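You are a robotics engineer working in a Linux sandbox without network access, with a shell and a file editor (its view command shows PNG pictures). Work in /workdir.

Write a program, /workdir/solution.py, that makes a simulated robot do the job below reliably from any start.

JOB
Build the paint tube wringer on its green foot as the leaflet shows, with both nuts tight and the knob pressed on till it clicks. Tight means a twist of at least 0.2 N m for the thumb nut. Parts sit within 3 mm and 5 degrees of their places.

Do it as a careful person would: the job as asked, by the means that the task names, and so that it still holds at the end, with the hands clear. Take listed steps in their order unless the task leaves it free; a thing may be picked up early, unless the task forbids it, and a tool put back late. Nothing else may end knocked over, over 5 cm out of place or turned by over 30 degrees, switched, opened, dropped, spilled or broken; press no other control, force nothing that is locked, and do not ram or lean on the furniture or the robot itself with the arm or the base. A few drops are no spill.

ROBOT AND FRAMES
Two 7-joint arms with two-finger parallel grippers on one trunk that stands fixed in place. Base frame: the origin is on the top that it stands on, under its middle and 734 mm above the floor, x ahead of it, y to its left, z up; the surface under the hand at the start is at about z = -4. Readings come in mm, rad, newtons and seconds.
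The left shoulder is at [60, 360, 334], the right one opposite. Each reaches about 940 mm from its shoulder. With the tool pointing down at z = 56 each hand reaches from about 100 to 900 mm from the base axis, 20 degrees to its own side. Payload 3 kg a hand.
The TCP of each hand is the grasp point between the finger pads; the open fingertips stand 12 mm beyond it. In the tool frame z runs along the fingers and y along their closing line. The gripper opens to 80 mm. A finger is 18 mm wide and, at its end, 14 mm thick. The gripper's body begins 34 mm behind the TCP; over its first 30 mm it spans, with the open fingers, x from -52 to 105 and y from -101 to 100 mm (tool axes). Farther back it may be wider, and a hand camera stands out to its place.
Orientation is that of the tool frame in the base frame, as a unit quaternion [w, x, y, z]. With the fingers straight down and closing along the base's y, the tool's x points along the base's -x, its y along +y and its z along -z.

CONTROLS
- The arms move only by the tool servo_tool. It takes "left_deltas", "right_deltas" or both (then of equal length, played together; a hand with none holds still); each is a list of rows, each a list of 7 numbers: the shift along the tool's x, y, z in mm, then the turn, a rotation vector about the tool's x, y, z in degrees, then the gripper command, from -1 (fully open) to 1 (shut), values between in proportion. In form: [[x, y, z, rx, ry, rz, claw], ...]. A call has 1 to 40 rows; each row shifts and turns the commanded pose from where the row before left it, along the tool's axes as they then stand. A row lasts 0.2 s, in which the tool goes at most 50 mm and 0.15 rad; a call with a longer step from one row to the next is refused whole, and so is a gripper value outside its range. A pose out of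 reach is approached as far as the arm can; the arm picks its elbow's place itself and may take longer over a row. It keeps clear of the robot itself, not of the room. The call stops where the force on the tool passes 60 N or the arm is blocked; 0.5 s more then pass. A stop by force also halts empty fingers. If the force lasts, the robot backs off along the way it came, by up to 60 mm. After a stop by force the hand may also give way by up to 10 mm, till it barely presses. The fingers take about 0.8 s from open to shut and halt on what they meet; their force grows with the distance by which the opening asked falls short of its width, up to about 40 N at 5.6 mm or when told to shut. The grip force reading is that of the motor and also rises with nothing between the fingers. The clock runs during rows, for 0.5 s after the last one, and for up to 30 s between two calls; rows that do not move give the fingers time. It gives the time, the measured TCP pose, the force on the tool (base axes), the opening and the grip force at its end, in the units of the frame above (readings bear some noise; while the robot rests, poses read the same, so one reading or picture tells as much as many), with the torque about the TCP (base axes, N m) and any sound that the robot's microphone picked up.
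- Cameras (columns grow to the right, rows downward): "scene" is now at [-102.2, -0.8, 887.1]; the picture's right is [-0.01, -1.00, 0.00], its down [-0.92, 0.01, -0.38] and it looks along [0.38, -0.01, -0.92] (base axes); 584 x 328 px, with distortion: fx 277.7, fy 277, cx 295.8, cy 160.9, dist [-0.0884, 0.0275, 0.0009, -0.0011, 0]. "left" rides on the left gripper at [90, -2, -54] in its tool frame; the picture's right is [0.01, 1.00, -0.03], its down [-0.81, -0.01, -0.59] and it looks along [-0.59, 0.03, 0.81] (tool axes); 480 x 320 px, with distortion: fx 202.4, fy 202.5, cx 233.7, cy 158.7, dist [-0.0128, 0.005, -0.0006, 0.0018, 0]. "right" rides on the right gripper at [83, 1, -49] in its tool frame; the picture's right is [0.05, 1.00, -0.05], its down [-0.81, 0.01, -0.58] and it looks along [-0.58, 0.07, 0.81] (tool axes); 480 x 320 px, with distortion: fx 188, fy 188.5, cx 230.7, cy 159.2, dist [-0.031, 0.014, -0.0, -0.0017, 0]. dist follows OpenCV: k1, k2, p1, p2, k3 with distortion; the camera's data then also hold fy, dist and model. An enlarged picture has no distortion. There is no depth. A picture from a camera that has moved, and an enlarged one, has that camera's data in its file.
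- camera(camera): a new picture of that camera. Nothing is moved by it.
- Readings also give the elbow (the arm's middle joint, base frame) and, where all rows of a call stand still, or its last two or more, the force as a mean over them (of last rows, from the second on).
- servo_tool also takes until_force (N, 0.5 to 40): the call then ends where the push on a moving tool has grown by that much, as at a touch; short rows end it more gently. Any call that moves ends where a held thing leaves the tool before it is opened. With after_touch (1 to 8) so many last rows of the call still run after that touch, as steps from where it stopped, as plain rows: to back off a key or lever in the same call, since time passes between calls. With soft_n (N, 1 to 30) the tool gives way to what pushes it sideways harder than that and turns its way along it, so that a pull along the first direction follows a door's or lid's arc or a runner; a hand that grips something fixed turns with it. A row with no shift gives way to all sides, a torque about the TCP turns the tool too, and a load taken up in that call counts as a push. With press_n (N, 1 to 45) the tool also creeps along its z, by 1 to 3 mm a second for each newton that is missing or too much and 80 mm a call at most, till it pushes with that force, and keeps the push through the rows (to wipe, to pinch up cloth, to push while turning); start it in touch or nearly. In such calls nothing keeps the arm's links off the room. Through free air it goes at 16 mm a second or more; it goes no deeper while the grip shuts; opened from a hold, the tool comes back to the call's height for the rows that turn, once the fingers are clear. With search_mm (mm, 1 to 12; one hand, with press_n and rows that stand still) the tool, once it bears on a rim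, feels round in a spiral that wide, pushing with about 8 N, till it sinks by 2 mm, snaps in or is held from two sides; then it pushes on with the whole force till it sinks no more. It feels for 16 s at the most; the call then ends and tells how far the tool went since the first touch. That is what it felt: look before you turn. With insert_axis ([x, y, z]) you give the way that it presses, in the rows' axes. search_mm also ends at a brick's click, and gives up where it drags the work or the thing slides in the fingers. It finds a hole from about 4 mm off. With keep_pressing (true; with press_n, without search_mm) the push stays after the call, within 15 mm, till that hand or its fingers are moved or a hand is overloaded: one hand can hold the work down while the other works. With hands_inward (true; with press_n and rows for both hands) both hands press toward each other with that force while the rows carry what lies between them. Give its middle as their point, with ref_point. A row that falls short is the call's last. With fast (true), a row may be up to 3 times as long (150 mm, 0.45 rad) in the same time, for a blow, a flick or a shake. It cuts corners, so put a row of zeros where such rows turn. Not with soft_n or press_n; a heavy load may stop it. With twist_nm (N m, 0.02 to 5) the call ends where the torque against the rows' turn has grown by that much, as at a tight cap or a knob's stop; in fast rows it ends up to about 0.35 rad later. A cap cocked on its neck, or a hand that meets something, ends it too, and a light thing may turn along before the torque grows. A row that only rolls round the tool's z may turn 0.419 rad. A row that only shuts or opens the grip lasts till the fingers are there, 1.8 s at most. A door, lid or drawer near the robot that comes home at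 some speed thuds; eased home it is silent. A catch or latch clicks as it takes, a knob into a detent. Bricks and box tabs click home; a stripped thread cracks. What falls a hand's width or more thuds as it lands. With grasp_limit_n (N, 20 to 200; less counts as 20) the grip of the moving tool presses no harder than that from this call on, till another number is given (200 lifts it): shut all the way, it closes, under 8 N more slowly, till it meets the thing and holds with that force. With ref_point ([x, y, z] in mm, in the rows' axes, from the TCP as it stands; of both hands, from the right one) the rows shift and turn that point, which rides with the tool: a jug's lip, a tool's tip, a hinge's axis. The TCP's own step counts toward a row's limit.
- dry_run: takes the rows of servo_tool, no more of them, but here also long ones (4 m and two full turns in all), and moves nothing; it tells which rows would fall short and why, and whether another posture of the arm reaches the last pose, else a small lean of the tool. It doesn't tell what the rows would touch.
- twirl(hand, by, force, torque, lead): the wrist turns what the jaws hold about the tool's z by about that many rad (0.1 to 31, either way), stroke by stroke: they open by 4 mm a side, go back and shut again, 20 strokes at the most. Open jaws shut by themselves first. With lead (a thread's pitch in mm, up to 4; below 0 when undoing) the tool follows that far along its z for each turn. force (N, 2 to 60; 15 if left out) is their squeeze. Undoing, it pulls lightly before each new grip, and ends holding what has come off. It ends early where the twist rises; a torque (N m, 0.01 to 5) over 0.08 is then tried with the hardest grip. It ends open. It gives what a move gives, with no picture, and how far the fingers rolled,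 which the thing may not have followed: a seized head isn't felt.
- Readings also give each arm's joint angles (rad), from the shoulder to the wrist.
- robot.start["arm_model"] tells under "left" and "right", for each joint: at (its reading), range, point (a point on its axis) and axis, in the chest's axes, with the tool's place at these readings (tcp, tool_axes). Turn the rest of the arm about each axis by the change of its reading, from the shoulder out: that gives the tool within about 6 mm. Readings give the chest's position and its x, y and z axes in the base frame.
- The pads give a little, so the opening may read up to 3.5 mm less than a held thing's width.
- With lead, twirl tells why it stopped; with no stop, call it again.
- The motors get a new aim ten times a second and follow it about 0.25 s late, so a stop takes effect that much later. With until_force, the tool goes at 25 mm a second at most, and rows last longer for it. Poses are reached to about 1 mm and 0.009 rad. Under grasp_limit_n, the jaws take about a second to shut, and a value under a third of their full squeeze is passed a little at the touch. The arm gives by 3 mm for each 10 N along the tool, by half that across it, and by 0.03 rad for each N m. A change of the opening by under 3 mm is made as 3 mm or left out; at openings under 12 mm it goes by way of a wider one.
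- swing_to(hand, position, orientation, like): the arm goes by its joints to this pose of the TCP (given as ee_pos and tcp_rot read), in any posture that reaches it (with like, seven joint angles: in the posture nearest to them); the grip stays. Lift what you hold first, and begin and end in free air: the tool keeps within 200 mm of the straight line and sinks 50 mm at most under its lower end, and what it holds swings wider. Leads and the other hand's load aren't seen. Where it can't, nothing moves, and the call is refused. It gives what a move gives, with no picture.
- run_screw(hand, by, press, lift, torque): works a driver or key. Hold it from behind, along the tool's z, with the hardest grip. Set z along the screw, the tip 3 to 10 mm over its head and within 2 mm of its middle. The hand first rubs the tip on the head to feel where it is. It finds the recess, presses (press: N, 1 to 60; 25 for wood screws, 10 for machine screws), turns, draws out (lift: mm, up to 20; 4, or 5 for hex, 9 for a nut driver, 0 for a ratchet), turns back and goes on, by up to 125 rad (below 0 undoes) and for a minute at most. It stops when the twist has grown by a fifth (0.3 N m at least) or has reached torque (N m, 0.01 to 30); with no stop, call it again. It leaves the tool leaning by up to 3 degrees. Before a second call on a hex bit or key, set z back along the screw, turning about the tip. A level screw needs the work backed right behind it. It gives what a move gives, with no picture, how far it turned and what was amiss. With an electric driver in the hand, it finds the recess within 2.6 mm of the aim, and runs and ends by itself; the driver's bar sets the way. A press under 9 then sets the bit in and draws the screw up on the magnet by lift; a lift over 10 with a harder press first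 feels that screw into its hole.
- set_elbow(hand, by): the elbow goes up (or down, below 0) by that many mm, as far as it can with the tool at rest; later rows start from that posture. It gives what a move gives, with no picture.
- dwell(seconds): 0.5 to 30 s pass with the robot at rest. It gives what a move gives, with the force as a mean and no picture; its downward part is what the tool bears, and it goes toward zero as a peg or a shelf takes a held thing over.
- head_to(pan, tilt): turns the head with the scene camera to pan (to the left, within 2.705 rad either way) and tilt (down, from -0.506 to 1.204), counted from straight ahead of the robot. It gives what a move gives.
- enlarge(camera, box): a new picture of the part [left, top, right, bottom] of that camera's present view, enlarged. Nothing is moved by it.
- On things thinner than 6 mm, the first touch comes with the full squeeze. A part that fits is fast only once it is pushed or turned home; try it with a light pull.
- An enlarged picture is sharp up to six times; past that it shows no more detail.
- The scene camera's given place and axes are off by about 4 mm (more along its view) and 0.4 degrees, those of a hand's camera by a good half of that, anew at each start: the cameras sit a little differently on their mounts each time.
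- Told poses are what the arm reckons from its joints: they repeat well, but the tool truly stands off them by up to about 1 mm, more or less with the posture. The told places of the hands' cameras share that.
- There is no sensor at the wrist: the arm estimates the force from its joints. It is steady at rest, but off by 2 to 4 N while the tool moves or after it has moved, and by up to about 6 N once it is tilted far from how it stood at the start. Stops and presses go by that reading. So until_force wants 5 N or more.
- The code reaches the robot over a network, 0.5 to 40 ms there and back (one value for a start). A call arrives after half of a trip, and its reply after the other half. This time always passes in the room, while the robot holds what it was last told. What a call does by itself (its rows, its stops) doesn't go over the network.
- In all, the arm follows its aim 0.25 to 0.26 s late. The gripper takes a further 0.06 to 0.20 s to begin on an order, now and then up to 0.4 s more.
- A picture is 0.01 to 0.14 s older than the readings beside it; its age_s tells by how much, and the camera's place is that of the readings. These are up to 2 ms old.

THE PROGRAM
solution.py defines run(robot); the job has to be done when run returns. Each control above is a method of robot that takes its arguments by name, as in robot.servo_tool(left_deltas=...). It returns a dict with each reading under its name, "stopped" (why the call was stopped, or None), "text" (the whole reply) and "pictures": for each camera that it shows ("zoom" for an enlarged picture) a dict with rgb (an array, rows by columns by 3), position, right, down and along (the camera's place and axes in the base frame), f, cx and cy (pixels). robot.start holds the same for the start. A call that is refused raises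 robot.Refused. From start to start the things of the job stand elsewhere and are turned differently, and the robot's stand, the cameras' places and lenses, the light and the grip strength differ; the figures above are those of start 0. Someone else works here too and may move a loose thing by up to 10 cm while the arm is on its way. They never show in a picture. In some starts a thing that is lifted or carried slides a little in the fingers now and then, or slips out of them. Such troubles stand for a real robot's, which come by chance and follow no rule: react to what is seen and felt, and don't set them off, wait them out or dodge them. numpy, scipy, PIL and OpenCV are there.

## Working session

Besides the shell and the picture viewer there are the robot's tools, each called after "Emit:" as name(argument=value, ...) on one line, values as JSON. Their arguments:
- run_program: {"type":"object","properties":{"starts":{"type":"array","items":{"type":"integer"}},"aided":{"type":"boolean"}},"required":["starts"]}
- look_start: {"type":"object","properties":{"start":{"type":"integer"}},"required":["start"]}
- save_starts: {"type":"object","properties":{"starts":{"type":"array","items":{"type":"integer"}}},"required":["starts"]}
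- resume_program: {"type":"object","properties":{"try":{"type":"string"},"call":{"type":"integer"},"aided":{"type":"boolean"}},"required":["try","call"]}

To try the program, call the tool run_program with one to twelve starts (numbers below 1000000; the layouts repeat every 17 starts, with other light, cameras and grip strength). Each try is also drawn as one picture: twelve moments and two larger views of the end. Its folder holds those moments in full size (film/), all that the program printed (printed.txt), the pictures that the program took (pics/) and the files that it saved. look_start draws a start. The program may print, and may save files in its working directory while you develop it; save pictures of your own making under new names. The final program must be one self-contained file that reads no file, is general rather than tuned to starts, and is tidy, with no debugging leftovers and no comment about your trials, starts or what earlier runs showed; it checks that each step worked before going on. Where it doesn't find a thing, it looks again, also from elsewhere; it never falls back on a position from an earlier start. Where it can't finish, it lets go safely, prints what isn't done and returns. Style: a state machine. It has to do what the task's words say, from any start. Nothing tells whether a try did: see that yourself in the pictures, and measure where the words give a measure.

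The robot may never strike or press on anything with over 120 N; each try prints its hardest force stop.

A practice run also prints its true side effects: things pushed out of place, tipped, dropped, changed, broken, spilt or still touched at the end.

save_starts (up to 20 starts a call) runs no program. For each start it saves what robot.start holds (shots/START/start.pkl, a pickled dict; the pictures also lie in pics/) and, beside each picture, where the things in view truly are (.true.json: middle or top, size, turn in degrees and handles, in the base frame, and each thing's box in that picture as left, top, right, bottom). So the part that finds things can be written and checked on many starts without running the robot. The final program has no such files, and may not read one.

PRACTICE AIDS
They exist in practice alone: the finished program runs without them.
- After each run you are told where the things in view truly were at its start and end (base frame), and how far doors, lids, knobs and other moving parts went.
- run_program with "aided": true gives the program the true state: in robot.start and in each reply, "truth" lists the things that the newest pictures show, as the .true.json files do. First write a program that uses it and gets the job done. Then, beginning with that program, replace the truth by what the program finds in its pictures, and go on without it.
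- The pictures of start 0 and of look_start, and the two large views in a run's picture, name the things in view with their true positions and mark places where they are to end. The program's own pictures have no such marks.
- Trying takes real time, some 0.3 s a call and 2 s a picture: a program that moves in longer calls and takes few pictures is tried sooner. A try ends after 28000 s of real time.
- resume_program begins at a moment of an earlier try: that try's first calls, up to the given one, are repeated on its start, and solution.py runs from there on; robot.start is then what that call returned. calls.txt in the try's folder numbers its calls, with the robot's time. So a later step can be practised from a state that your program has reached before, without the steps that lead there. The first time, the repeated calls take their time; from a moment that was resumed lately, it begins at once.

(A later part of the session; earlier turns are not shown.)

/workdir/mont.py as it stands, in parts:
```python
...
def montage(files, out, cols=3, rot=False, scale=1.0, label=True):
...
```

```bash
cd /workdir; cat src/a_geom.py src/c_vision.py
```

```text
"""Builds the paint tube wringer on its green foot.

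The parts are found by colour, measured by fitting edge models to enlarged pictures, and moved along
paths that are checked against a model of the scene. A state machine takes them in the leaflet's order.
Lengths are in mm and angles in rad; a pose is a 4 x 4 matrix in the base frame unless said otherwise.
"""
import itertools
import math

import cv2
import numpy as np
from scipy import ndimage
from scipy.spatial.transform import Rotation

HANDS = ("left", "right")
X, Y, Z = np.eye(3)
DEG = math.pi / 180


# ---------------------------------------------------------------------------------------- geometry

def shift(x=0.0, y=0.0, z=0.0):
    pose = np.eye(4)
    pose[:3, 3] = x, y, z
    return pose


def turn(vector):
    pose = np.eye(4)
    pose[:3, :3] = cv2.Rodrigues(np.asarray(vector, float))[0]
    return pose


def frame(axes, origin=(0, 0, 0)):
    """The pose with these axes as its columns, made exactly orthogonal."""
    u, _, vt = np.linalg.svd(np.asarray(axes, float))
    pose = shift(*origin)
    pose[:3, :3] = u @ vt
    return pose


def inverse(pose):
    result = np.eye(4)
    result[:3, :3] = pose[:3, :3].T
    result[:3, 3] = -pose[:3, :3].T @ pose[:3, 3]
    return result


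def apply(pose, points):
    return np.asarray(points, float) @ pose[:3, :3].T + pose[:3, 3]


def unit(vectors):
    return vectors / (np.linalg.norm(vectors, axis=-1, keepdims=True) + 1e-12)


def turn_between(a, b):
    """The rotation vector, in base axes, that turns pose a as pose b is turned."""
    return Rotation.from_matrix(b[:3, :3] @ a[:3, :3].T).as_rotvec()


def nudged(pose, step=(0, 0, 0), rotation=(0, 0, 0)):
    """The pose shifted, and turned about its own origin, both in base axes."""
    result = turn(rotation) @ pose
    result[:3, 3] = pose[:3, 3] + step
    return result


def distance(a, b):
    return float(np.linalg.norm(a[:3, 3] - b[:3, 3]))


class Solid:
    """A box or, if round, a cylinder about its z, given by its middle's pose and its half sizes."""

    def __init__(self, pose, half, is_round=False):
        self.pose, self.half, self.is_round = pose, np.asarray(half, float), is_round

    def moved(self, pose):
        return Solid(pose @ self.pose, self.half, self.is_round)

    def local(self, points):
        return (points - self.pose[:3, 3]) @ self.pose[:3, :3]

    def gap(self, points):
        """Signed distance of the points from the surface."""
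        p = np.abs(self.local(points))
        if self.is_round:
            q = np.stack([np.hypot(p[..., 0], p[..., 1]), p[..., 2]], -1) - self.half[1:]
        else:
            q = p - self.half
        return np.linalg.norm(np.maximum(q, 0), axis=-1) + np.minimum(q.max(-1), 0)

    def hides(self, eye, points, grow):
        """Which of the points the solid, grown by that much, hides from the eye."""
        half = np.maximum(self.half + grow, 1e-3)
        start = self.local(eye)
        ray = self.local(points) - start + 1e-9
        low, high = (-half - start) / ray, (half - start) / ray
        enter, leave = np.minimum(low, high), np.maximum(low, high)
        if self.is_round:
            a, b = (ray[:, :2] ** 2).sum(1), ray[:, :2] @ start[:2]
            root = np.sqrt(np.maximum(b * b - a * (start[:2] @ start[:2] - half[0] ** 2), 0))
            enter[:, 0], leave[:, 0] = (-b - root) / a, (-b + root) / a
        return np.maximum(enter.max(1), 0) < np.minimum(leave.min(1), 1)


def box(low, high):
    low, high = np.asarray(low, float), np.asarray(high, float)
    return Solid(shift(*(low + high) / 2), np.abs(high - low) / 2)


def rod(x, y, radius, bottom, top):
    return Solid(shift(x, y, (bottom + top) / 2), (radius, radius, abs(top - bottom) / 2), True)


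class Shape:
    """A rigid thing in its own frame: its solids, and points along the edges that show in a picture."""

    def __init__(self, solids, spacing):
        self.solids, self.spacing = solids, spacing
        self.edges = np.zeros((0, 6))       # point, tangent
        self.flanks = np.zeros((0, 5))      # point on an axis along z, radius, growth of the radius

    def steps(self, length, least=2):
        count = max(least, round(length / self.spacing))
        return (np.arange(count) + 0.5) / count

    def line(self, *corners):
        for a, b in zip(np.array(corners, float), np.array(corners[1:], float)):
            t = self.steps(np.linalg.norm(b - a))[:, None]
            self.edges = np.vstack([self.edges, np.hstack([a + t * (b - a), unit(b - a) + 0 * t])])

    def rectangle(self, x0, x1, y0, y1, z):
        self.line((x0, y0, z), (x1, y0, z), (x1, y1, z), (x0, y1, z), (x0, y0, z))

    def arc(self, middle, radius, u=X, v=Y, start=0.0, end=2 * math.pi):
        angle = start + (end - start) * self.steps(radius * (end - start), round(2.5 * (end - start)))[:, None]
        points = middle + radius * (np.cos(angle) * u + np.sin(angle) * v)
        self.edges = np.vstack([self.edges, np.hstack([points, np.cos(angle) * v - np.sin(angle) * u])])

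    def lathe(self, x, y, *profile):
        """The outline of a turned surface, from (z, radius) pairs."""
        for (z0, r0), (z1, r1) in zip(profile, profile[1:]):
            rows = [(x, y, z0 + t * (z1 - z0), r0 + t * (r1 - r0), (r1 - r0) / (z1 - z0))
                    for t in self.steps(abs(z1 - z0))]
            self.flanks = np.vstack([self.flanks, rows])

    def scaled(self, factor):
        result = Shape([Solid(nudged(s.pose, (factor - 1) * s.pose[:3, 3]), factor * s.half, s.is_round)
                        for s in self.solids], self.spacing)
        result.edges = self.edges * ([factor] * 3 + [1] * 3)
        result.flanks = self.flanks * ([factor] * 4 + [1])
        return result

    def at(self, pose):
        return [solid.moved(pose) for solid in self.solids]

    def outline(self, eye):
        """Points and tangents of the edges that show from the eye, all in the shape's frame."""
        middle, radius, growth = self.flanks[:, :3], self.flanks[:, 3], self.flanks[:, 4]
        sight = eye - middle
        cosine = (radius + growth * sight[:, 2]) / (np.hypot(sight[:, 0], sight[:, 1]) + 1e-9)
        rows = [self.edges]
        for side in (-1, 1):
            angle = np.arctan2(sight[:, 1], sight[:, 0]) + side * np.arccos(np.clip(cosine, -1, 1))
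            out = np.stack([np.cos(angle), np.sin(angle), 0 * angle], -1)
            flank = np.hstack([middle + radius[:, None] * out, unit(Z + growth[:, None] * out)])
            rows.append(flank[np.abs(cosine) < 1])
        rows = np.vstack(rows)
        for solid in self.solids:
            rows = rows[~solid.hides(eye, rows[:, :3], -0.2)]
        return rows[:, :3], rows[:, 3:]


# ---------------------------------------------------------------------------------------- edge fitting

class View:
    """A picture without distortion, its camera's pose, and the solids known to stand before it."""

    def __init__(self, picture, pose, blockers=()):
        self.rgb, self.pose, self.blockers = np.asarray(picture["rgb"]), pose, list(blockers)
        self.f, self.centre = picture["f"], np.array([picture["cx"], picture["cy"]])
        self.eye = pose[:3, 3]
        self.size = np.array(self.rgb.shape[1::-1])
        smooth = cv2.GaussianBlur(self.rgb.astype(np.float32), (0, 0), 0.8)
        self.slopes = [cv2.Scharr(smooth, -1, *order, scale=1 / 32) for order in ((1, 0), (0, 1))]
        grain = float(np.median(np.linalg.norm(self.slopes[0][::3, ::3], axis=2)))
        self.faint = 2.5 * grain + 0.02 * cv2.blur(smooth.mean(2), (9, 9))

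    def project(self, points):
        local = (points - self.eye) @ self.pose[:3, :3]
        depth = np.maximum(local[..., 2:], 1.0)
        return self.f * local[..., :2] / depth + self.centre

    def rays(self, pixels):
        flat = (np.asarray(pixels, float) - self.centre) / self.f
        return unit(flat @ self.pose[:3, :2].T + self.pose[:3, 2])

    def on_level(self, pixels, height):
        rays = self.rays(pixels)
        return self.eye + rays * (height - self.eye[2]) / np.minimum(rays[..., 2:], -1e-3)

    def pixels_per_mm(self, point):
        return self.f / max((point - self.eye) @ self.pose[:3, 2], 1.0)

    def shows(self, points, blockers=()):
        pixels = self.project(points)
        shown = ((pixels > 3) & (pixels < self.size - 4)).all(1)
        for solid in [*self.blockers, *blockers]:
            shown &= ~solid.hides(self.eye, points, 0.5)
        return shown

    def trace(self, shape, pose, blockers=()):
        """The visible edge points of the shape, with their pixels and their normals in the picture."""
        points, tangents = shape.outline(apply(inverse(pose), self.eye))
        points, tangents = apply(pose, points), tangents @ pose[:3, :3].T
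        shown = self.shows(points, blockers)
        points, tangents = points[shown], tangents[shown]
        pixels = self.project(points)
        along = unit(self.project(points + 0.1 * tangents) - pixels)
        return points, pixels, along[:, ::-1] * (1, -1)

    def edges_across(self, pixels, normals, reach):
        """Offsets and strengths (0 to 1) of the picture's edges that cross each normal."""
        offsets = np.arange(-reach - 1, reach + 2, dtype=float)
        spots = (pixels[:, None] + offsets[:, None] * normals[:, None]).astype(np.float32)
        gx, gy, faint = [cv2.remap(image, spots, None, cv2.INTER_LINEAR, borderMode=cv2.BORDER_REPLICATE)
                         for image in (*self.slopes, self.faint)]
        across = np.linalg.norm(gx * normals[:, None, :1] + gy * normals[:, None, 1:], axis=2)
        aligned = across ** 2 / ((gx ** 2 + gy ** 2).sum(2) + 1e-6)
        before, here, after = across[:, :-2], across[:, 1:-1], across[:, 2:]
        strength = (across ** 2 / (across ** 2 + faint ** 2 + 1e-6)) ** 2 * np.clip((aligned - 0.7) / 0.2, 0, 1)
        fine = np.clip(0.5 * (after - before) / (2 * here - before - after + 1e-6), -0.5, 0.5)
        return offsets[1:-1] + fine, strength[:, 1:-1] * ((here >= before) & (here > after))

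    def sensitivity(self, points, pixels, normals):
        """By how many pixels each point moves along its normal for 1 mm along each base axis."""
        depth = (points - self.eye) @ self.pose[:3, 2]
        local = np.column_stack([self.f * normals, -((pixels - self.centre) * normals).sum(1)])
        return local @ self.pose[:3, :3].T / depth[:, None]


def support(shape, pose, views, blockers=(), slack=0.25):
    """The share of the shape's visible edges that the pictures bear out; 0 if too few are in sight."""
    found = []
    for view in views:
        _, pixels, normals = view.trace(shape, pose, blockers)
        if len(pixels):
            near = max(0.9, slack * view.pixels_per_mm(pose[:3, 3]))
            offsets, strength = view.edges_across(pixels, normals, math.ceil(near))
            found.extend(np.minimum(2 * (strength * (np.abs(offsets) < near)).max(1), 1))
    return float(np.sum(found) / max(len(found), 30))


def fit(shape, pose, views, doubt, blockers=(), reach=3.0):
    """Draws the shape onto the pictures' edges from within `reach` mm; gives its pose and its growth.

    `doubt` has as columns the ways in which the pose may be off, each as shift (3), turn (3), growth (1).
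    """
    state, first, growth = np.zeros(doubt.shape[1]), pose, 1.0
    for span in (reach, reach / 2, reach / 4, 0.0):
        rows, offsets, strengths, spans = [], [], [], []
        pixel_spans = [max(3, round(span * view.pixels_per_mm(pose[:3, 3]))) for view in views]
        for view, pixel_span in zip(views, pixel_spans):
            points, pixels, normals = view.trace(shape.scaled(growth), pose, blockers)
            if len(points):
                pull, arm = view.sensitivity(points, pixels, normals), points - pose[:3, 3]
                rows.append(np.column_stack([pull, np.cross(arm, pull), (arm * pull).sum(1)]) @ doubt)
                offset, strength = view.edges_across(pixels, normals, min(max(pixel_spans), 80))
                offsets.append(offset)
                strengths.append(strength)
                spans.append(np.full(len(points), pixel_span))
        if not rows:
            break
        rows, offsets, strengths, spans = map(np.concatenate, (rows, offsets, strengths, spans))
        offsets = offsets + (rows @ state)[:, None]
        for share in np.geomspace(0.5, 0.17, 8):
            width = share * spans
            weights = strengths * np.exp(-0.5 * ((offsets - (rows @ state)[:, None]) / width[:, None]) ** 2)
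            total = weights.sum(1)
            wanted = (weights * offsets).sum(1) / (total + 1e-9)
            weighted = rows.T * (total / (total + 0.2) / (2.5 * width) ** 2)
            state = np.linalg.solve(weighted @ rows + np.eye(len(state)), weighted @ wanted)
        change = doubt @ state
        pose, growth = nudged(first, change[:3], change[3:6]), 1 + change[6]
    return pose, growth


def doubts(step, degrees, growth=0.0, axes=np.eye(4)):
    """The `doubt` of a fit, from shifts along and turns about the axes of a pose."""
    result = np.zeros((7, 7))
    result[:3, :3] = axes[:3, :3] * step
    result[3:6, 3:6] = axes[:3, :3] * np.multiply(degrees, DEG)
    result[6, 6] = growth
    return result
```

```bash
cd /workdir; cat src/e_arm.py dimfit.py lib0.py mont.py t1.py
```

```text
# ---------------------------------------------------------------------------------------- the arms

def spins(axis, angles):
    """Rotation matrices about one axis."""
    cross = np.cross(np.eye(3), axis)
    angles = np.asarray(angles)[..., None, None]
    return np.eye(3) + np.sin(angles) * cross + (1 - np.cos(angles)) * (cross @ cross)


def angle_about(axis, source, target):
    """The turn about the axis that brings source nearest to target."""
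    return np.arctan2(np.cross(source, target) @ axis,
                      (source * target).sum(-1) - (source @ axis) * (target @ axis))


def two_angles(outer, inner, source, target, branch):
    """The turns about two axes at right angles that bring source to target, or NaN."""
    a, b = target @ outer, source @ inner
    rest = (target * target).sum(-1) - a * a - b * b
    between = (a[..., None] * outer + b[..., None] * inner
               + (branch * np.sqrt(np.where(rest < 0, np.nan, rest)))[..., None] * np.cross(outer, inner))
    return angle_about(outer, between, target), angle_about(inner, source, between)


def balls(a, b, radius, count):
    """A row of balls from a to b, each as x, y, z, radius."""
    return np.column_stack([np.linspace(a, b, count), np.full(count, radius)])


class Arm:
    """One arm's kinematics. A posture is its seven joint angles; methods take arrays of postures."""

    def __init__(self, model, chest, side):
        self.rest, self.limits = np.array(model["at"]), np.array(model["range"])
        self.points = apply(chest, model["point"])
        self.axes = unit(np.array(model["axis"]) @ chest[:3, :3].T)
        self.rest_tool = chest @ frame(np.transpose(model["tool_axes"]), model["tcp"])
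        shoulder, _, upper, elbow, wrist, _, flange = self.points
        fore = self.axes[4] * np.sign((wrist - elbow) @ self.axes[4])
        hinge, down = -side * self.axes[5], self.rest_tool[:3, 2]
        self.shoulder = shoulder
        self.links = [
            (1, balls(shoulder - 65 * self.axes[1], shoulder + 65 * self.axes[1], 64, 3)),
            (2, balls(0.75 * shoulder + 0.25 * upper, 0.2 * shoulder + 0.8 * upper, 64, 4)),
            (3, balls(elbow - 55 * self.axes[3], elbow + 55 * self.axes[3], 60, 3)),
            (4, balls(wrist - 320 * fore, wrist - 200 * fore, 60, 3)),
            (4, balls(wrist - 160 * fore + 50 * hinge, wrist + 78 * hinge, 52, 4)),
            (5, balls(wrist + 5 * hinge, flange - 5 * down, 55, 3)),
            (6, balls(flange - 35 * down, flange + 70 * down, 47, 4))]

    def motions(self, postures):
        """How each link is moved from where it rests."""
        motion, result = np.eye(4), []
        for axis, point, angles in zip(self.axes, self.points, (postures - self.rest).T):
            step = np.tile(np.eye(4), (len(postures), 1, 1))
            step[:, :3, :3] = spins(axis, angles)
            step[:, :3, 3] = point - step[:, :3, :3] @ point
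            motion = motion @ step
            result.append(motion)
        return result

    def tool(self, postures):
        return self.motions(postures)[-1] @ self.rest_tool

    def balls(self, postures):
        motions = self.motions(postures)
        return np.concatenate([moved_balls(motions[link], row) for link, row in self.links], 1)

    def postures(self, pose, margin=0.08):
        """Postures that put the tool at the pose, the most comfortable first."""
        last, wrist_branch, shoulder_branch = (grid.ravel() for grid in np.meshgrid(
            np.linspace(*self.limits[6], 120) - self.rest[6], (-1, 1), (-1, 1)))
        axes, (shoulder, _, _, elbow, wrist, _, flange) = self.axes, self.points
        whole = pose @ inverse(self.rest_tool)
        six = whole[:3, :3] @ spins(axes[6], -last)
        span = apply(whole, flange) + six @ (wrist - flange) - shoulder
        upper, fore = np.linalg.norm(shoulder - elbow), np.linalg.norm(wrist - elbow)
        cosine = (upper ** 2 + fore ** 2 - (span ** 2).sum(1)) / (2 * upper * fore)
        fold = angle_about(axes[3], wrist - elbow, shoulder - elbow)
        fourth = fold - np.sign(fold) * np.arccos(np.where(np.abs(cosine) > 1, np.nan, cosine))
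        fifth, sixth = two_angles(axes[4], axes[5], -np.einsum("nji,nj->ni", six, span),
                                  spins(axes[3], -fourth) @ (shoulder - elbow) + elbow - wrist, wrist_branch)
        three = six @ spins(axes[5], -sixth) @ spins(axes[4], -fifth) @ spins(axes[3], -fourth)
        first, second = two_angles(axes[0], axes[1], axes[2], three @ axes[2], shoulder_branch)
        third = angle_about(axes[2], axes[1], spins(axes[1], -second) @ spins(axes[0], -first) @ three @ axes[1])
        low, high = self.limits.T
        found = np.column_stack([first, second, third, fourth, fifth, sixth, last]) + self.rest
        found = low + (found[np.isfinite(found).all(1)] - low) % (2 * math.pi)
        found = found[((found > low + margin) & (found < high - margin)).all(1)]
        return found[np.argsort(self.strain(found))]

    def strain(self, postures):
        """Grows with a twisted arm and with joints near their stops."""
        room = np.minimum(postures - self.limits[:, 0], self.limits[:, 1] - postures)
        return postures ** 2 @ (0.15, 0, 0.4, 0, 0.15, 0, 0) + 12 * (np.maximum(0.35 - room, 0) ** 2).sum(-1)


def moved_balls(poses, row):
    """The balls at each of the poses."""
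    middles = np.einsum("nij,kj->nki", poses[:, :3, :3], row[:, :3]) + poses[:, None, :3, 3]
    return np.concatenate([middles, np.broadcast_to(row[:, 3:], (len(poses), len(row), 1))], 2)

# offline: fit free dimensions + pose (+ hand-eye) to several views
import pickle,numpy as np,cv2
from sol import *
from mont import montage
np.set_printoptions(precision=2,suppress=True,linewidth=160)
def campose(p): return frame(np.array([p['right'],p['down'],p['along']]).T,p['position'])
def draw(view,shape,pose,blockers=(),k=2,im=None,col=(0,255,0)):
    if im is None: im=cv2.resize(view.rgb[...,::-1],None,fx=k,fy=k,interpolation=cv2.INTER_CUBIC)
    for u in view.trace(shape,pose,blockers)[1]: cv2.circle(im,tuple(np.round(((u+.5)*k-.5)*8).astype(int).tolist()),8 if k>1 else 5,col,-1,cv2.LINE_AA,3)
    return im
def dimfit(make,dims,pose,pics,eye0=np.zeros(6),eyesig=(2,2,2,.2,.2,.2),scale=1,possig=(5,5,5,1,1,5),perview=0.25,spans=(1.5,1,.6,.4,.3,.3),dimsig=1.0,blk=None):
    names=list(dims); n=len(pics); nd=len(names)
    sig=np.r_[possig,eyesig,[dimsig]*nd,[perview]*(3*n)]; x0=np.r_[np.zeros(6),eye0,[dims[k] for k in names],np.zeros(3*n)]; x=x0.copy()
    views=[View(p,campose(p),blk[i] if blk else ()) for i,p in enumerate(pics)]
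    counts=[]
    def build(x,record=False):
        it=iter(counts); orig=Shape.steps
        def steps(self,l,least=2):
            if record: r=orig(self,l,least); counts.append(r); return r
            return next(it)
        Shape.steps=steps
        sh=make(**dict(zip(names,x[12:12+nd]))).scaled(scale); Shape.steps=orig
        for i,(v,p) in enumerate(zip(views,pics)):
            v.pose=nudged(campose(p)@shift(*x[6:9])@turn(x[9:12]*DEG),x[12+nd+3*i:15+nd+3*i]); v.eye=v.pose[:3,3]
        return sh,nudged(pose,x[:3],x[3:6]*DEG)
    build(x,True)
    def allpix(x):
        sh,P=build(x); sh.solids=[]
        return [v.project(apply(P,sh.outline(apply(inverse(P),v.eye))[0])) for v in views]
    from scipy.spatial import cKDTree
    for span in spans:
        sh,P=build(x); tr=[v.trace(sh,P) for v in views]; ppm=[v.pixels_per_mm(P[:3,3]) for v in views]
        ed=[v.edges_across(t[1],t[2],max(3,round(span*2*m))) for v,t,m in zip(views,tr,ppm)]
        J=[np.zeros((len(t[1]),len(x))) for t in tr]
        for k in range(len(x)):
            d=np.zeros(len(x)); d[k]=1e-4
            for j,t,a in zip(J,tr,allpix(x+d)):
                dist,idx=cKDTree(a).query(t[1]); j[:,k]=((a[idx]-t[1])*t[2]).sum(1)/1e-4*(dist<.02)
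        dx=np.zeros(len(x))
        for share in (1,.8,.6,.5,.5):
            H=np.diag(1/sig**2); g=-(x-x0)/sig**2; rs=[]
            for j,(o,s),m in zip(J,ed,ppm):
                w=max(.6,share*span*m*.6); W=s*np.exp(-.5*((o-(j@dx)[:,None])/w)**2); tot=W.sum(1); want=(W*o).sum(1)/(tot+1e-9); ww=tot/(tot+.2)/(2*w)**2
                H+=(j.T*ww)@j; g+=(j.T*ww)@want; rs.append(np.sqrt(np.average((want-j@dx)**2,weights=ww))/m)
            dx=np.linalg.solve(H,g)
        x+=dx
    sd=np.sqrt(np.diag(np.linalg.inv(H))); sh,P=build(x)
    return dict(dims={k:round(float(v),2) for k,v in zip(names,x[12:])},sd=sd[12:12+nd],eye=x[6:12],pose=P,shape=sh,views=views,rms=np.array(rs),per=x[12+nd:].reshape(-1,3),sup=[round(support(sh,P,[v]),2) for v in views])
def foot(hx,hy,px,py,r,h,sh,rs,hs,tr,ch,trs,chs,l0,l1,ly,lz,th=12):
    S=Shape([box((-hx,-hy,-th),(hx,hy,0))],2.5)
    S.rectangle(-hx,hx,-hy,hy,-0.3); S.rectangle(l0,l1,-ly,ly,lz)
    for sx,sy in itertools.product((-1,1),repeat=2):
        x,y=sx*px,sy*py
        if sx==sy:
            S.solids+=[rod(x,y,r,0,h-ch)]; S.lathe(x,y,(8,r),(h-ch,r),(h,tr)); S.arc((x,y,h),tr)
        else:
            S.solids+=[rod(x,y,r,0,sh),rod(x,y,rs,sh-1,hs-chs)]; S.lathe(x,y,(8,r),(sh,r)); S.lathe(x,y,(sh+2,rs),(hs-chs,rs),(hs,trs)); S.arc((x,y,hs),trs)
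    return S
def block(hx,hy,h,px,r,gw,gd,top=True,bottom=True):
    S=Shape([box((-hx,-hy,-h),(-gw,hy,h)),box((gw,-hy,-h),(hx,hy,h)),box((-hx,-hy,-h+gd*bottom),(hx,hy,h-gd*top))],1.5)
    R=(gw*gw+gd*gd)/(2*gd); a=math.acos((R-gd)/R)
    for s,g in ((1,top),(-1,bottom)):
        if g:
            S.rectangle(-hx,-gw,-hy,hy,s*h); S.rectangle(gw,hx,-hy,hy,s*h)
            for y in (-hy,hy): S.arc((0,y,s*(h+R-gd)),R,-s*Z,X,-a,a)
        else: S.rectangle(-hx,hx,-hy,hy,s*h)
        for x in (-px,px): S.arc((x,0,s*h),r)
    for x,y in itertools.product((-hx,hx),(-hy,hy)): S.line((x,y,-h),(x,y,h))
    return S
def show(r,tag):
    print(tag,r['dims'],'\n  sd',r['sd'],'eye',r['eye'],'p',r['pose'][:3,3],'rot',Rotation.from_matrix(r['pose'][:3,:3]).as_euler('xyz',degrees=True),'\n  rms',r['rms'],'sup',r['sup'])
def plate(hx,hy,h,px,py,r):
    S=Shape([box((-hx,-hy,-h),(hx,hy,h))],2.5)
    for z in (-h,h):
        S.rectangle(-hx,hx,-hy,hy,z)
        for x,y in itertools.product((-px,px),(-py,py)): S.arc((x,y,z),r)
    return S
def nut(r,h,b):
    S=Shape([rod(0,0,r*.966,-h,h)],1.5)
    for z in (-h,h):
        S.line(*[(r*math.cos(k*30*DEG),r*math.sin(k*30*DEG),z) for k in range(13)]); S.arc((0,0,z),b)
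    return S
def knob(r,z1,z2,rh,h,b,rb):
    S=Shape([rod(0,0,r-1,-h,z1),rod(0,0,rh,0,h)],1.5)
    S.lathe(0,0,(-h+1.5,r),(z1,r),(z2,rh),(h,rh)); S.arc((0,0,h),rh); S.arc((0,0,h),b); S.arc((0,0,z1),r-.3); S.arc((0,0,-h),rb); S.arc((0,0,z2),rh)
    return S
def roller(r,h,rs,a,b):
    S=Shape([rod(0,0,r,-h,h),rod(0,0,rs,-a,b)],2)
    S.lathe(0,0,(-h,r),(h,r)); S.lathe(0,0,(-a,rs),(-h,rs)); S.lathe(0,0,(h,rs),(b,rs))
    for z,q in ((-h,r-.5),(h,r-.5),(-a,rs),(b,rs)): S.arc((0,0,z),q)
    return S
import numpy as np, pickle, time, os
from scipy.spatial.transform import Rotation as Rot
def qmat(q): return Rot.from_quat([q[1],q[2],q[3],q[0]]).as_matrix()
def down(yaw,tilt=0.0):
    """camera side (tool x) points to yaw+180; tilt>0 leans the hand away from the camera side"""
    return Rot.from_euler('z',yaw,degrees=True).as_matrix()@np.diag([-1.,1,-1])@Rot.from_euler('y',tilt,degrees=True).as_matrix()
class B:
    def __init__(s,robot):
        s.r=robot; s.st=dict(robot.start); s.claw={'left':-1,'right':-1}; s.log=[]
    def upd(s,r):
        s.st.update({k:v for k,v in r.items() if k!='pictures'}); return r
    def pose(s,h): return np.array(s.st[h+'_ee_pos'],float),qmat(s.st[h+'_tcp_rot'])
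    def rows(s,h,p,R,step=40,ang=0.12):
        p0,R0=s.pose(h)
        rv=Rot.from_matrix(R0.T@R).as_rotvec(); d=np.array(p)-p0
        n=int(max(1,np.ceil(np.linalg.norm(d)/step),np.ceil(np.linalg.norm(rv)/ang)))
        out=[];Rc=R0
        for i in range(n):
            out.append([*map(float,Rc.T@d/n),*map(float,np.degrees(rv/n)),s.claw[h]]); Rc=Rc@Rot.from_rotvec(rv/n).as_matrix()
        return out
    def move(s,h,p,R,step=40,**kw):
        t=time.time()
        r=s.upd(s.r.servo_tool(**{h+'_deltas':s.rows(h,p,R,step)},**kw))
        p1,R1=s.pose(h)
        print('move',h,np.round(p,1),'err',np.round(p1-p,2),np.round(np.degrees(Rot.from_matrix(R1@R.T).as_rotvec()),2),r['stopped'],'t',r['time_s'],'q',s.st[h+'_joint angles'],'F',s.st[h+'_wrist_force'],'real %.1f'%(time.time()-t), list(r.get('pictures',{})))
        return r
    def snap(s,cam,tag='',box=None):
        t=time.time()
        r=s.r.camera(camera=cam) if box is None else s.r.enlarge(camera=cam,box=[float(b) for b in box])
        p=list(r['pictures'].values())[0]
        s.log.append(dict(cam=cam,tag=tag,box=box,pic=p,st=dict(s.st)))
        print('snap',cam,tag,'real %.1f'%(time.time()-t))
        return p
    def campose(s,h):
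        p0=np.array(s.r.start[h+'_ee_pos']);R0=qmat(s.r.start[h+'_tcp_rot']);c=s.r.start['pictures'][h]
        Rc=R0.T@np.array([c['right'],c['down'],c['along']]).T; pc=R0.T@(c['position']-p0)
        p,R=s.pose(h); return p+R@pc,R@Rc,c
    def zoom(s,h,X,z,tag=''):
        pc,Rc,c=s.campose(h); v=Rc.T@(np.array(X)-pc); u=c['f']*v[0]/v[2]+c['cx']; w=c['f']*v[1]/v[2]+c['cy']
        a,b=240/z,160/z; u=np.clip(u,a,480-a); w=np.clip(w,b,320-b)
        return s.snap(h,tag,[u-a,w-b,u+a,w+b])
    def lookpose(s,h,X,R,dist):
        p,R0=s.pose(h); pc,Rc,c=s.campose(h); pc=R0.T@(pc-p); Rc=R0.T@Rc
        return np.array(X)-R@(pc+Rc[:,2]*dist)
    def save(s): pickle.dump(s.log,open('log.pkl','wb'))
import sys, cv2, numpy as np
def montage(files, out, cols=3, rot=False, scale=1.0, label=True):
    ims=[]
    for f in files:
        im=cv2.imread(f) if isinstance(f,str) else f
        if rot: im=im[::-1,::-1].copy()
        if scale!=1: im=cv2.resize(im,None,fx=scale,fy=scale,interpolation=cv2.INTER_CUBIC if scale>1 else cv2.INTER_AREA)
        if label and isinstance(f,str): cv2.putText(im,'/'.join(f.split('/')[-3:]).replace('/pics',''),(2,12),cv2.FONT_HERSHEY_SIMPLEX,0.4,(0,255,255),1)
        ims.append(im)
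    h=max(i.shape[0] for i in ims); w=max(i.shape[1] for i in ims)
    rows=(len(ims)+cols-1)//cols
    M=np.zeros((rows*h,cols*w,3),np.uint8)
    for k,i in enumerate(ims):
        M[(k//cols)*h:(k//cols)*h+i.shape[0],(k%cols)*w:(k%cols)*w+i.shape[1]]=i
    cv2.imwrite(out,M)
if __name__=="__main__":
    import argparse
    a=argparse.ArgumentParser(); a.add_argument('out'); a.add_argument('files',nargs='+'); a.add_argument('-c',type=int,default=3); a.add_argument('-r',action='store_true'); a.add_argument('-s',type=float,default=1)
    a=a.parse_args(); montage(a.files,a.out,a.c,a.r,a.s)
def run(robot):
    import sys,time,pickle; sys.path.insert(0,'/workdir')
    from lib0 import B,down
    import lib0; lib0.print=lambda *a:None
    b=B(robot); st=robot.start
    chest=frame(np.transpose(st['chest axes']),st['chest position'])
    A={h:Arm(st['arm_model'][h],chest,s) for h,s in zip(HANDS,(1,-1))}
    def swing(h,T,q=None):
        if q is None:
            q=A[h].postures(T)
            if not len(q): return False
            q=q[0]
        x=Rotation.from_matrix(T[:3,:3]).as_quat()
        try: r=b.upd(robot.swing_to(hand=h,position=T[:3,3].tolist(),orientation=[x[3],*x[:3]],like=q.tolist()))
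        except robot.Refused as e: print('refused',e); return False
        return True
    truth={}
    def tr(r):
        t=r.get('truth',[]); t=t['things'] if isinstance(t,dict) else t
        for a in t: truth[(a['name'],round(a['centre'][0]/30),round(a['centre'][1]/30))]=a
    tr(st)
    def sz(P,z,tag):
        v=np.array([c['right'],c['down'],c['along']])@(np.array(P)-c['position'])
        u=cv2.projectPoints(v[None],np.zeros(3),np.zeros(3),np.array([[c['f'],0,c['cx']],[0,c['fy'],c['cy']],[0,0,1]]),c['dist'])[0][0,0]
        a=np.array([292,164])/z; u=np.clip(u,a,np.array([584,328])-a); return b.snap('scene',tag,[*(u-a),*(u+a)])
    for h in HANDS:
        q=np.array([-0.7,-0.8,0,2.5,0,1.44,-0.5]); swing(h,A[h].tool(q[None])[0],q)
    b.upd(robot.head_to(pan=0,tilt=1.15)); b.upd(robot.dwell(seconds=.5))
    r=robot.camera(camera='scene'); tr(r); c=r['pictures']['scene']
    for h in HANDS:
        p,R=b.pose(h)
        for y in (-50,50): b.zoom(h,p+R@[0,y,-4],3.5,'finger')
    for y in (-600,0,600): sz([320,y,0],2.2,'tile')
    lf=[t for t in truth.values() if t['name']=='leaflet'][0]
    sz(lf['centre'],3,'leaflet')
    h='left' if lf['centre'][1]>20 else 'right'
    for yaw,tilt in ((0,0),(0,25)):
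        R=down(yaw,tilt)
        if swing(h,frame(R,(400,lf['centre'][1],330))):
            b.upd(robot.dwell(seconds=.5)); p=b.snap(h,'high',[0,0,480,320]); tr(robot.camera(camera=h))
    im=cv2.GaussianBlur(p['rgb'].astype(float),(0,0),1); im/=np.median(im.reshape(-1,3),0)
    m=ndimage.binary_opening((im[...,1]>1.25*im[...,0])&(im[...,2]<1.3*im[...,1]),iterations=2); lab,n=ndimage.label(m); k=np.argmax(np.bincount(lab.ravel())[1:])+1
    v=View(p,frame(np.array([p['right'],p['down'],p['along']]).T,p['position'])); F=v.on_level(np.argwhere(lab==k).mean(0)[::-1],8); print('foot',F.round(),'leaflet',lf['centre'])
    F[2]=45
    if abs(F[1]-lf['centre'][1])<150 and 200<F[0]<450:
      for yaw,tilt in ((0,0),(60,0),(-60,0),(0,25),(0,-15)):
        R=down(yaw,tilt)
        if swing(h,frame(R,b.lookpose(h,F,R,235))):
            b.upd(robot.dwell(seconds=.5)); b.zoom(h,F,2.0,'foot')
    for h in HANDS:
        q=np.array([-0.7,-0.8,0,2.5,0,1.44,-0.5]); swing(h,A[h].tool(q[None])[0],q)
    for t in truth.values():
        if t['name']!='leaflet' and 'board' not in t['name']: sz(t['centre'],6,t)
    pickle.dump(dict(log=b.log,truth=list(truth.values()),start=st,F=F),open('log.pkl','wb'))
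```

```bash
cd /workdir; cat > data.py <<'E'
import pickle,glob,re
def load():
    D={}
    for d in sorted(glob.glob('/workdir/runs/01[012]_start*')):
        try: D[int(re.search(r'start(\d+)',d).group(1))%17]=pickle.load(open(d+'/log.pkl','rb'))
        except Exception as e: print(d,e)
    return dict(sorted(D.items()))
E
cat > /tmp/g.py <<'E'
from data import *; from mont import montage
D=load(); print(list(D))
ims=[[e for e in d['log'] if e['tag']=='leaflet'][0]['pic']['rgb'][...,::-1].copy() for d in D.values()]
montage(ims[:9],'/tmp/a.png',3,scale=.9); montage(ims[9:],'/tmp/b.png',3,scale=.9)
E
python3 - < /tmp/g.py
```

```text
[0, 1, 2, 3, 4, 5, 6, 7, 8, 9, 10, 11, 12, 13, 14, 15, 16]
```

View /tmp/a.png

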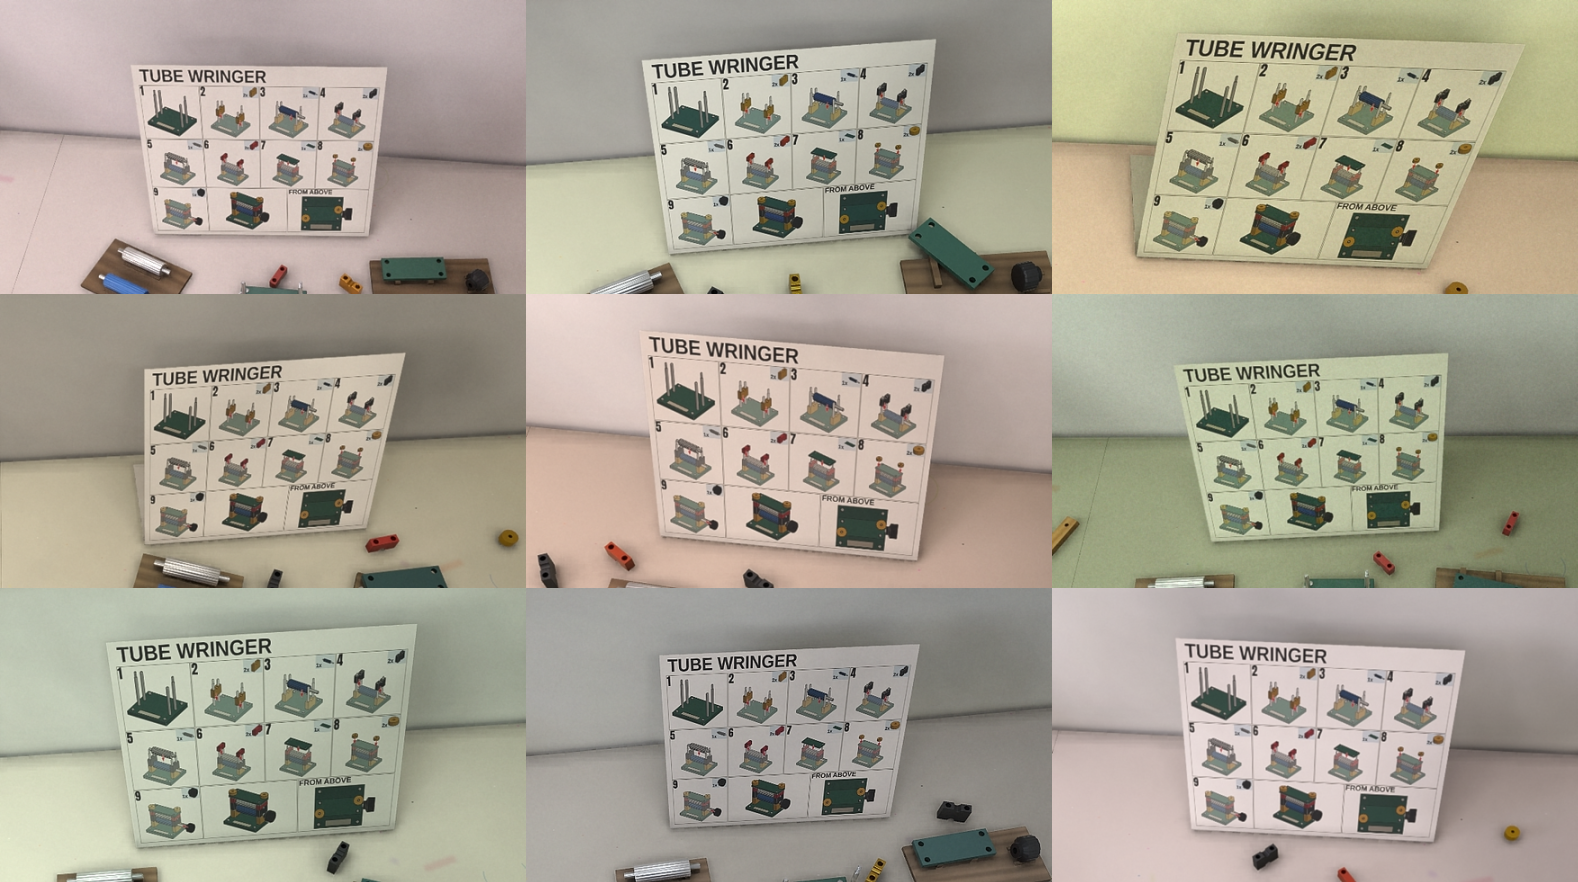

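View /tmp/b.png

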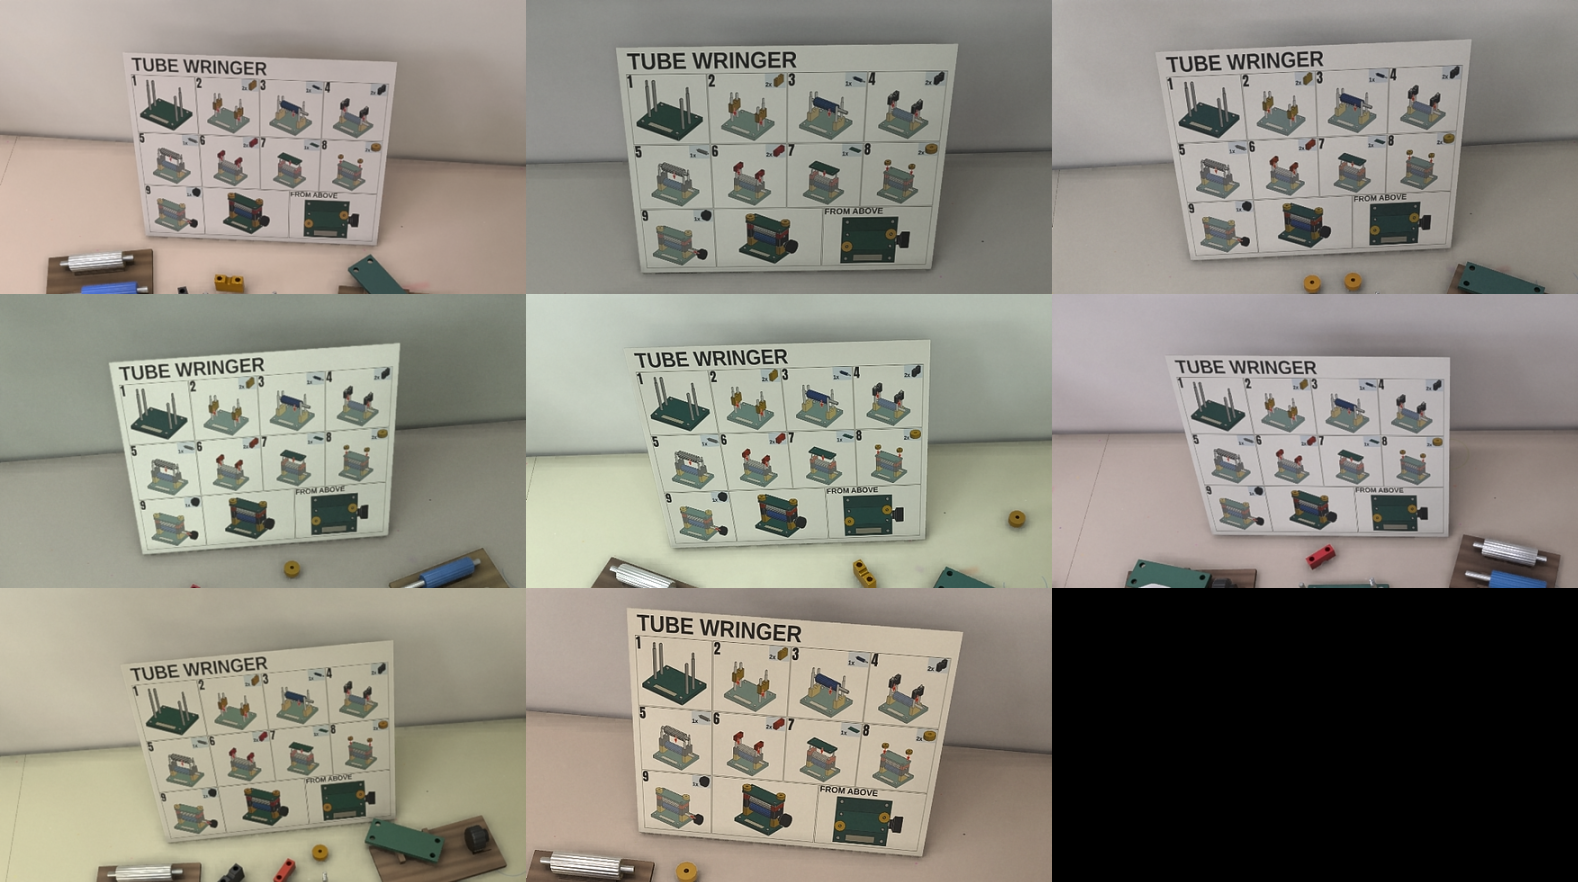

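```bash
cd /workdir; cat > /tmp/g.py <<'E'
from data import *; from mont import montage
D=load()
ims=[e['pic']['rgb'][...,::-1].copy() for k in (0,5) for e in D[k]['log'] if e['tag']=='finger']
montage(ims,'/tmp/a.png',4,scale=.85)
ims=[e['pic']['rgb'][...,::-1].copy() for k in (1,) for e in D[k]['log'] if e['tag'] in('foot','high')]
montage(ims,'/tmp/b.png',4,scale=.85)
E
python3 - < /tmp/g.py
```

```text
(no output)
```

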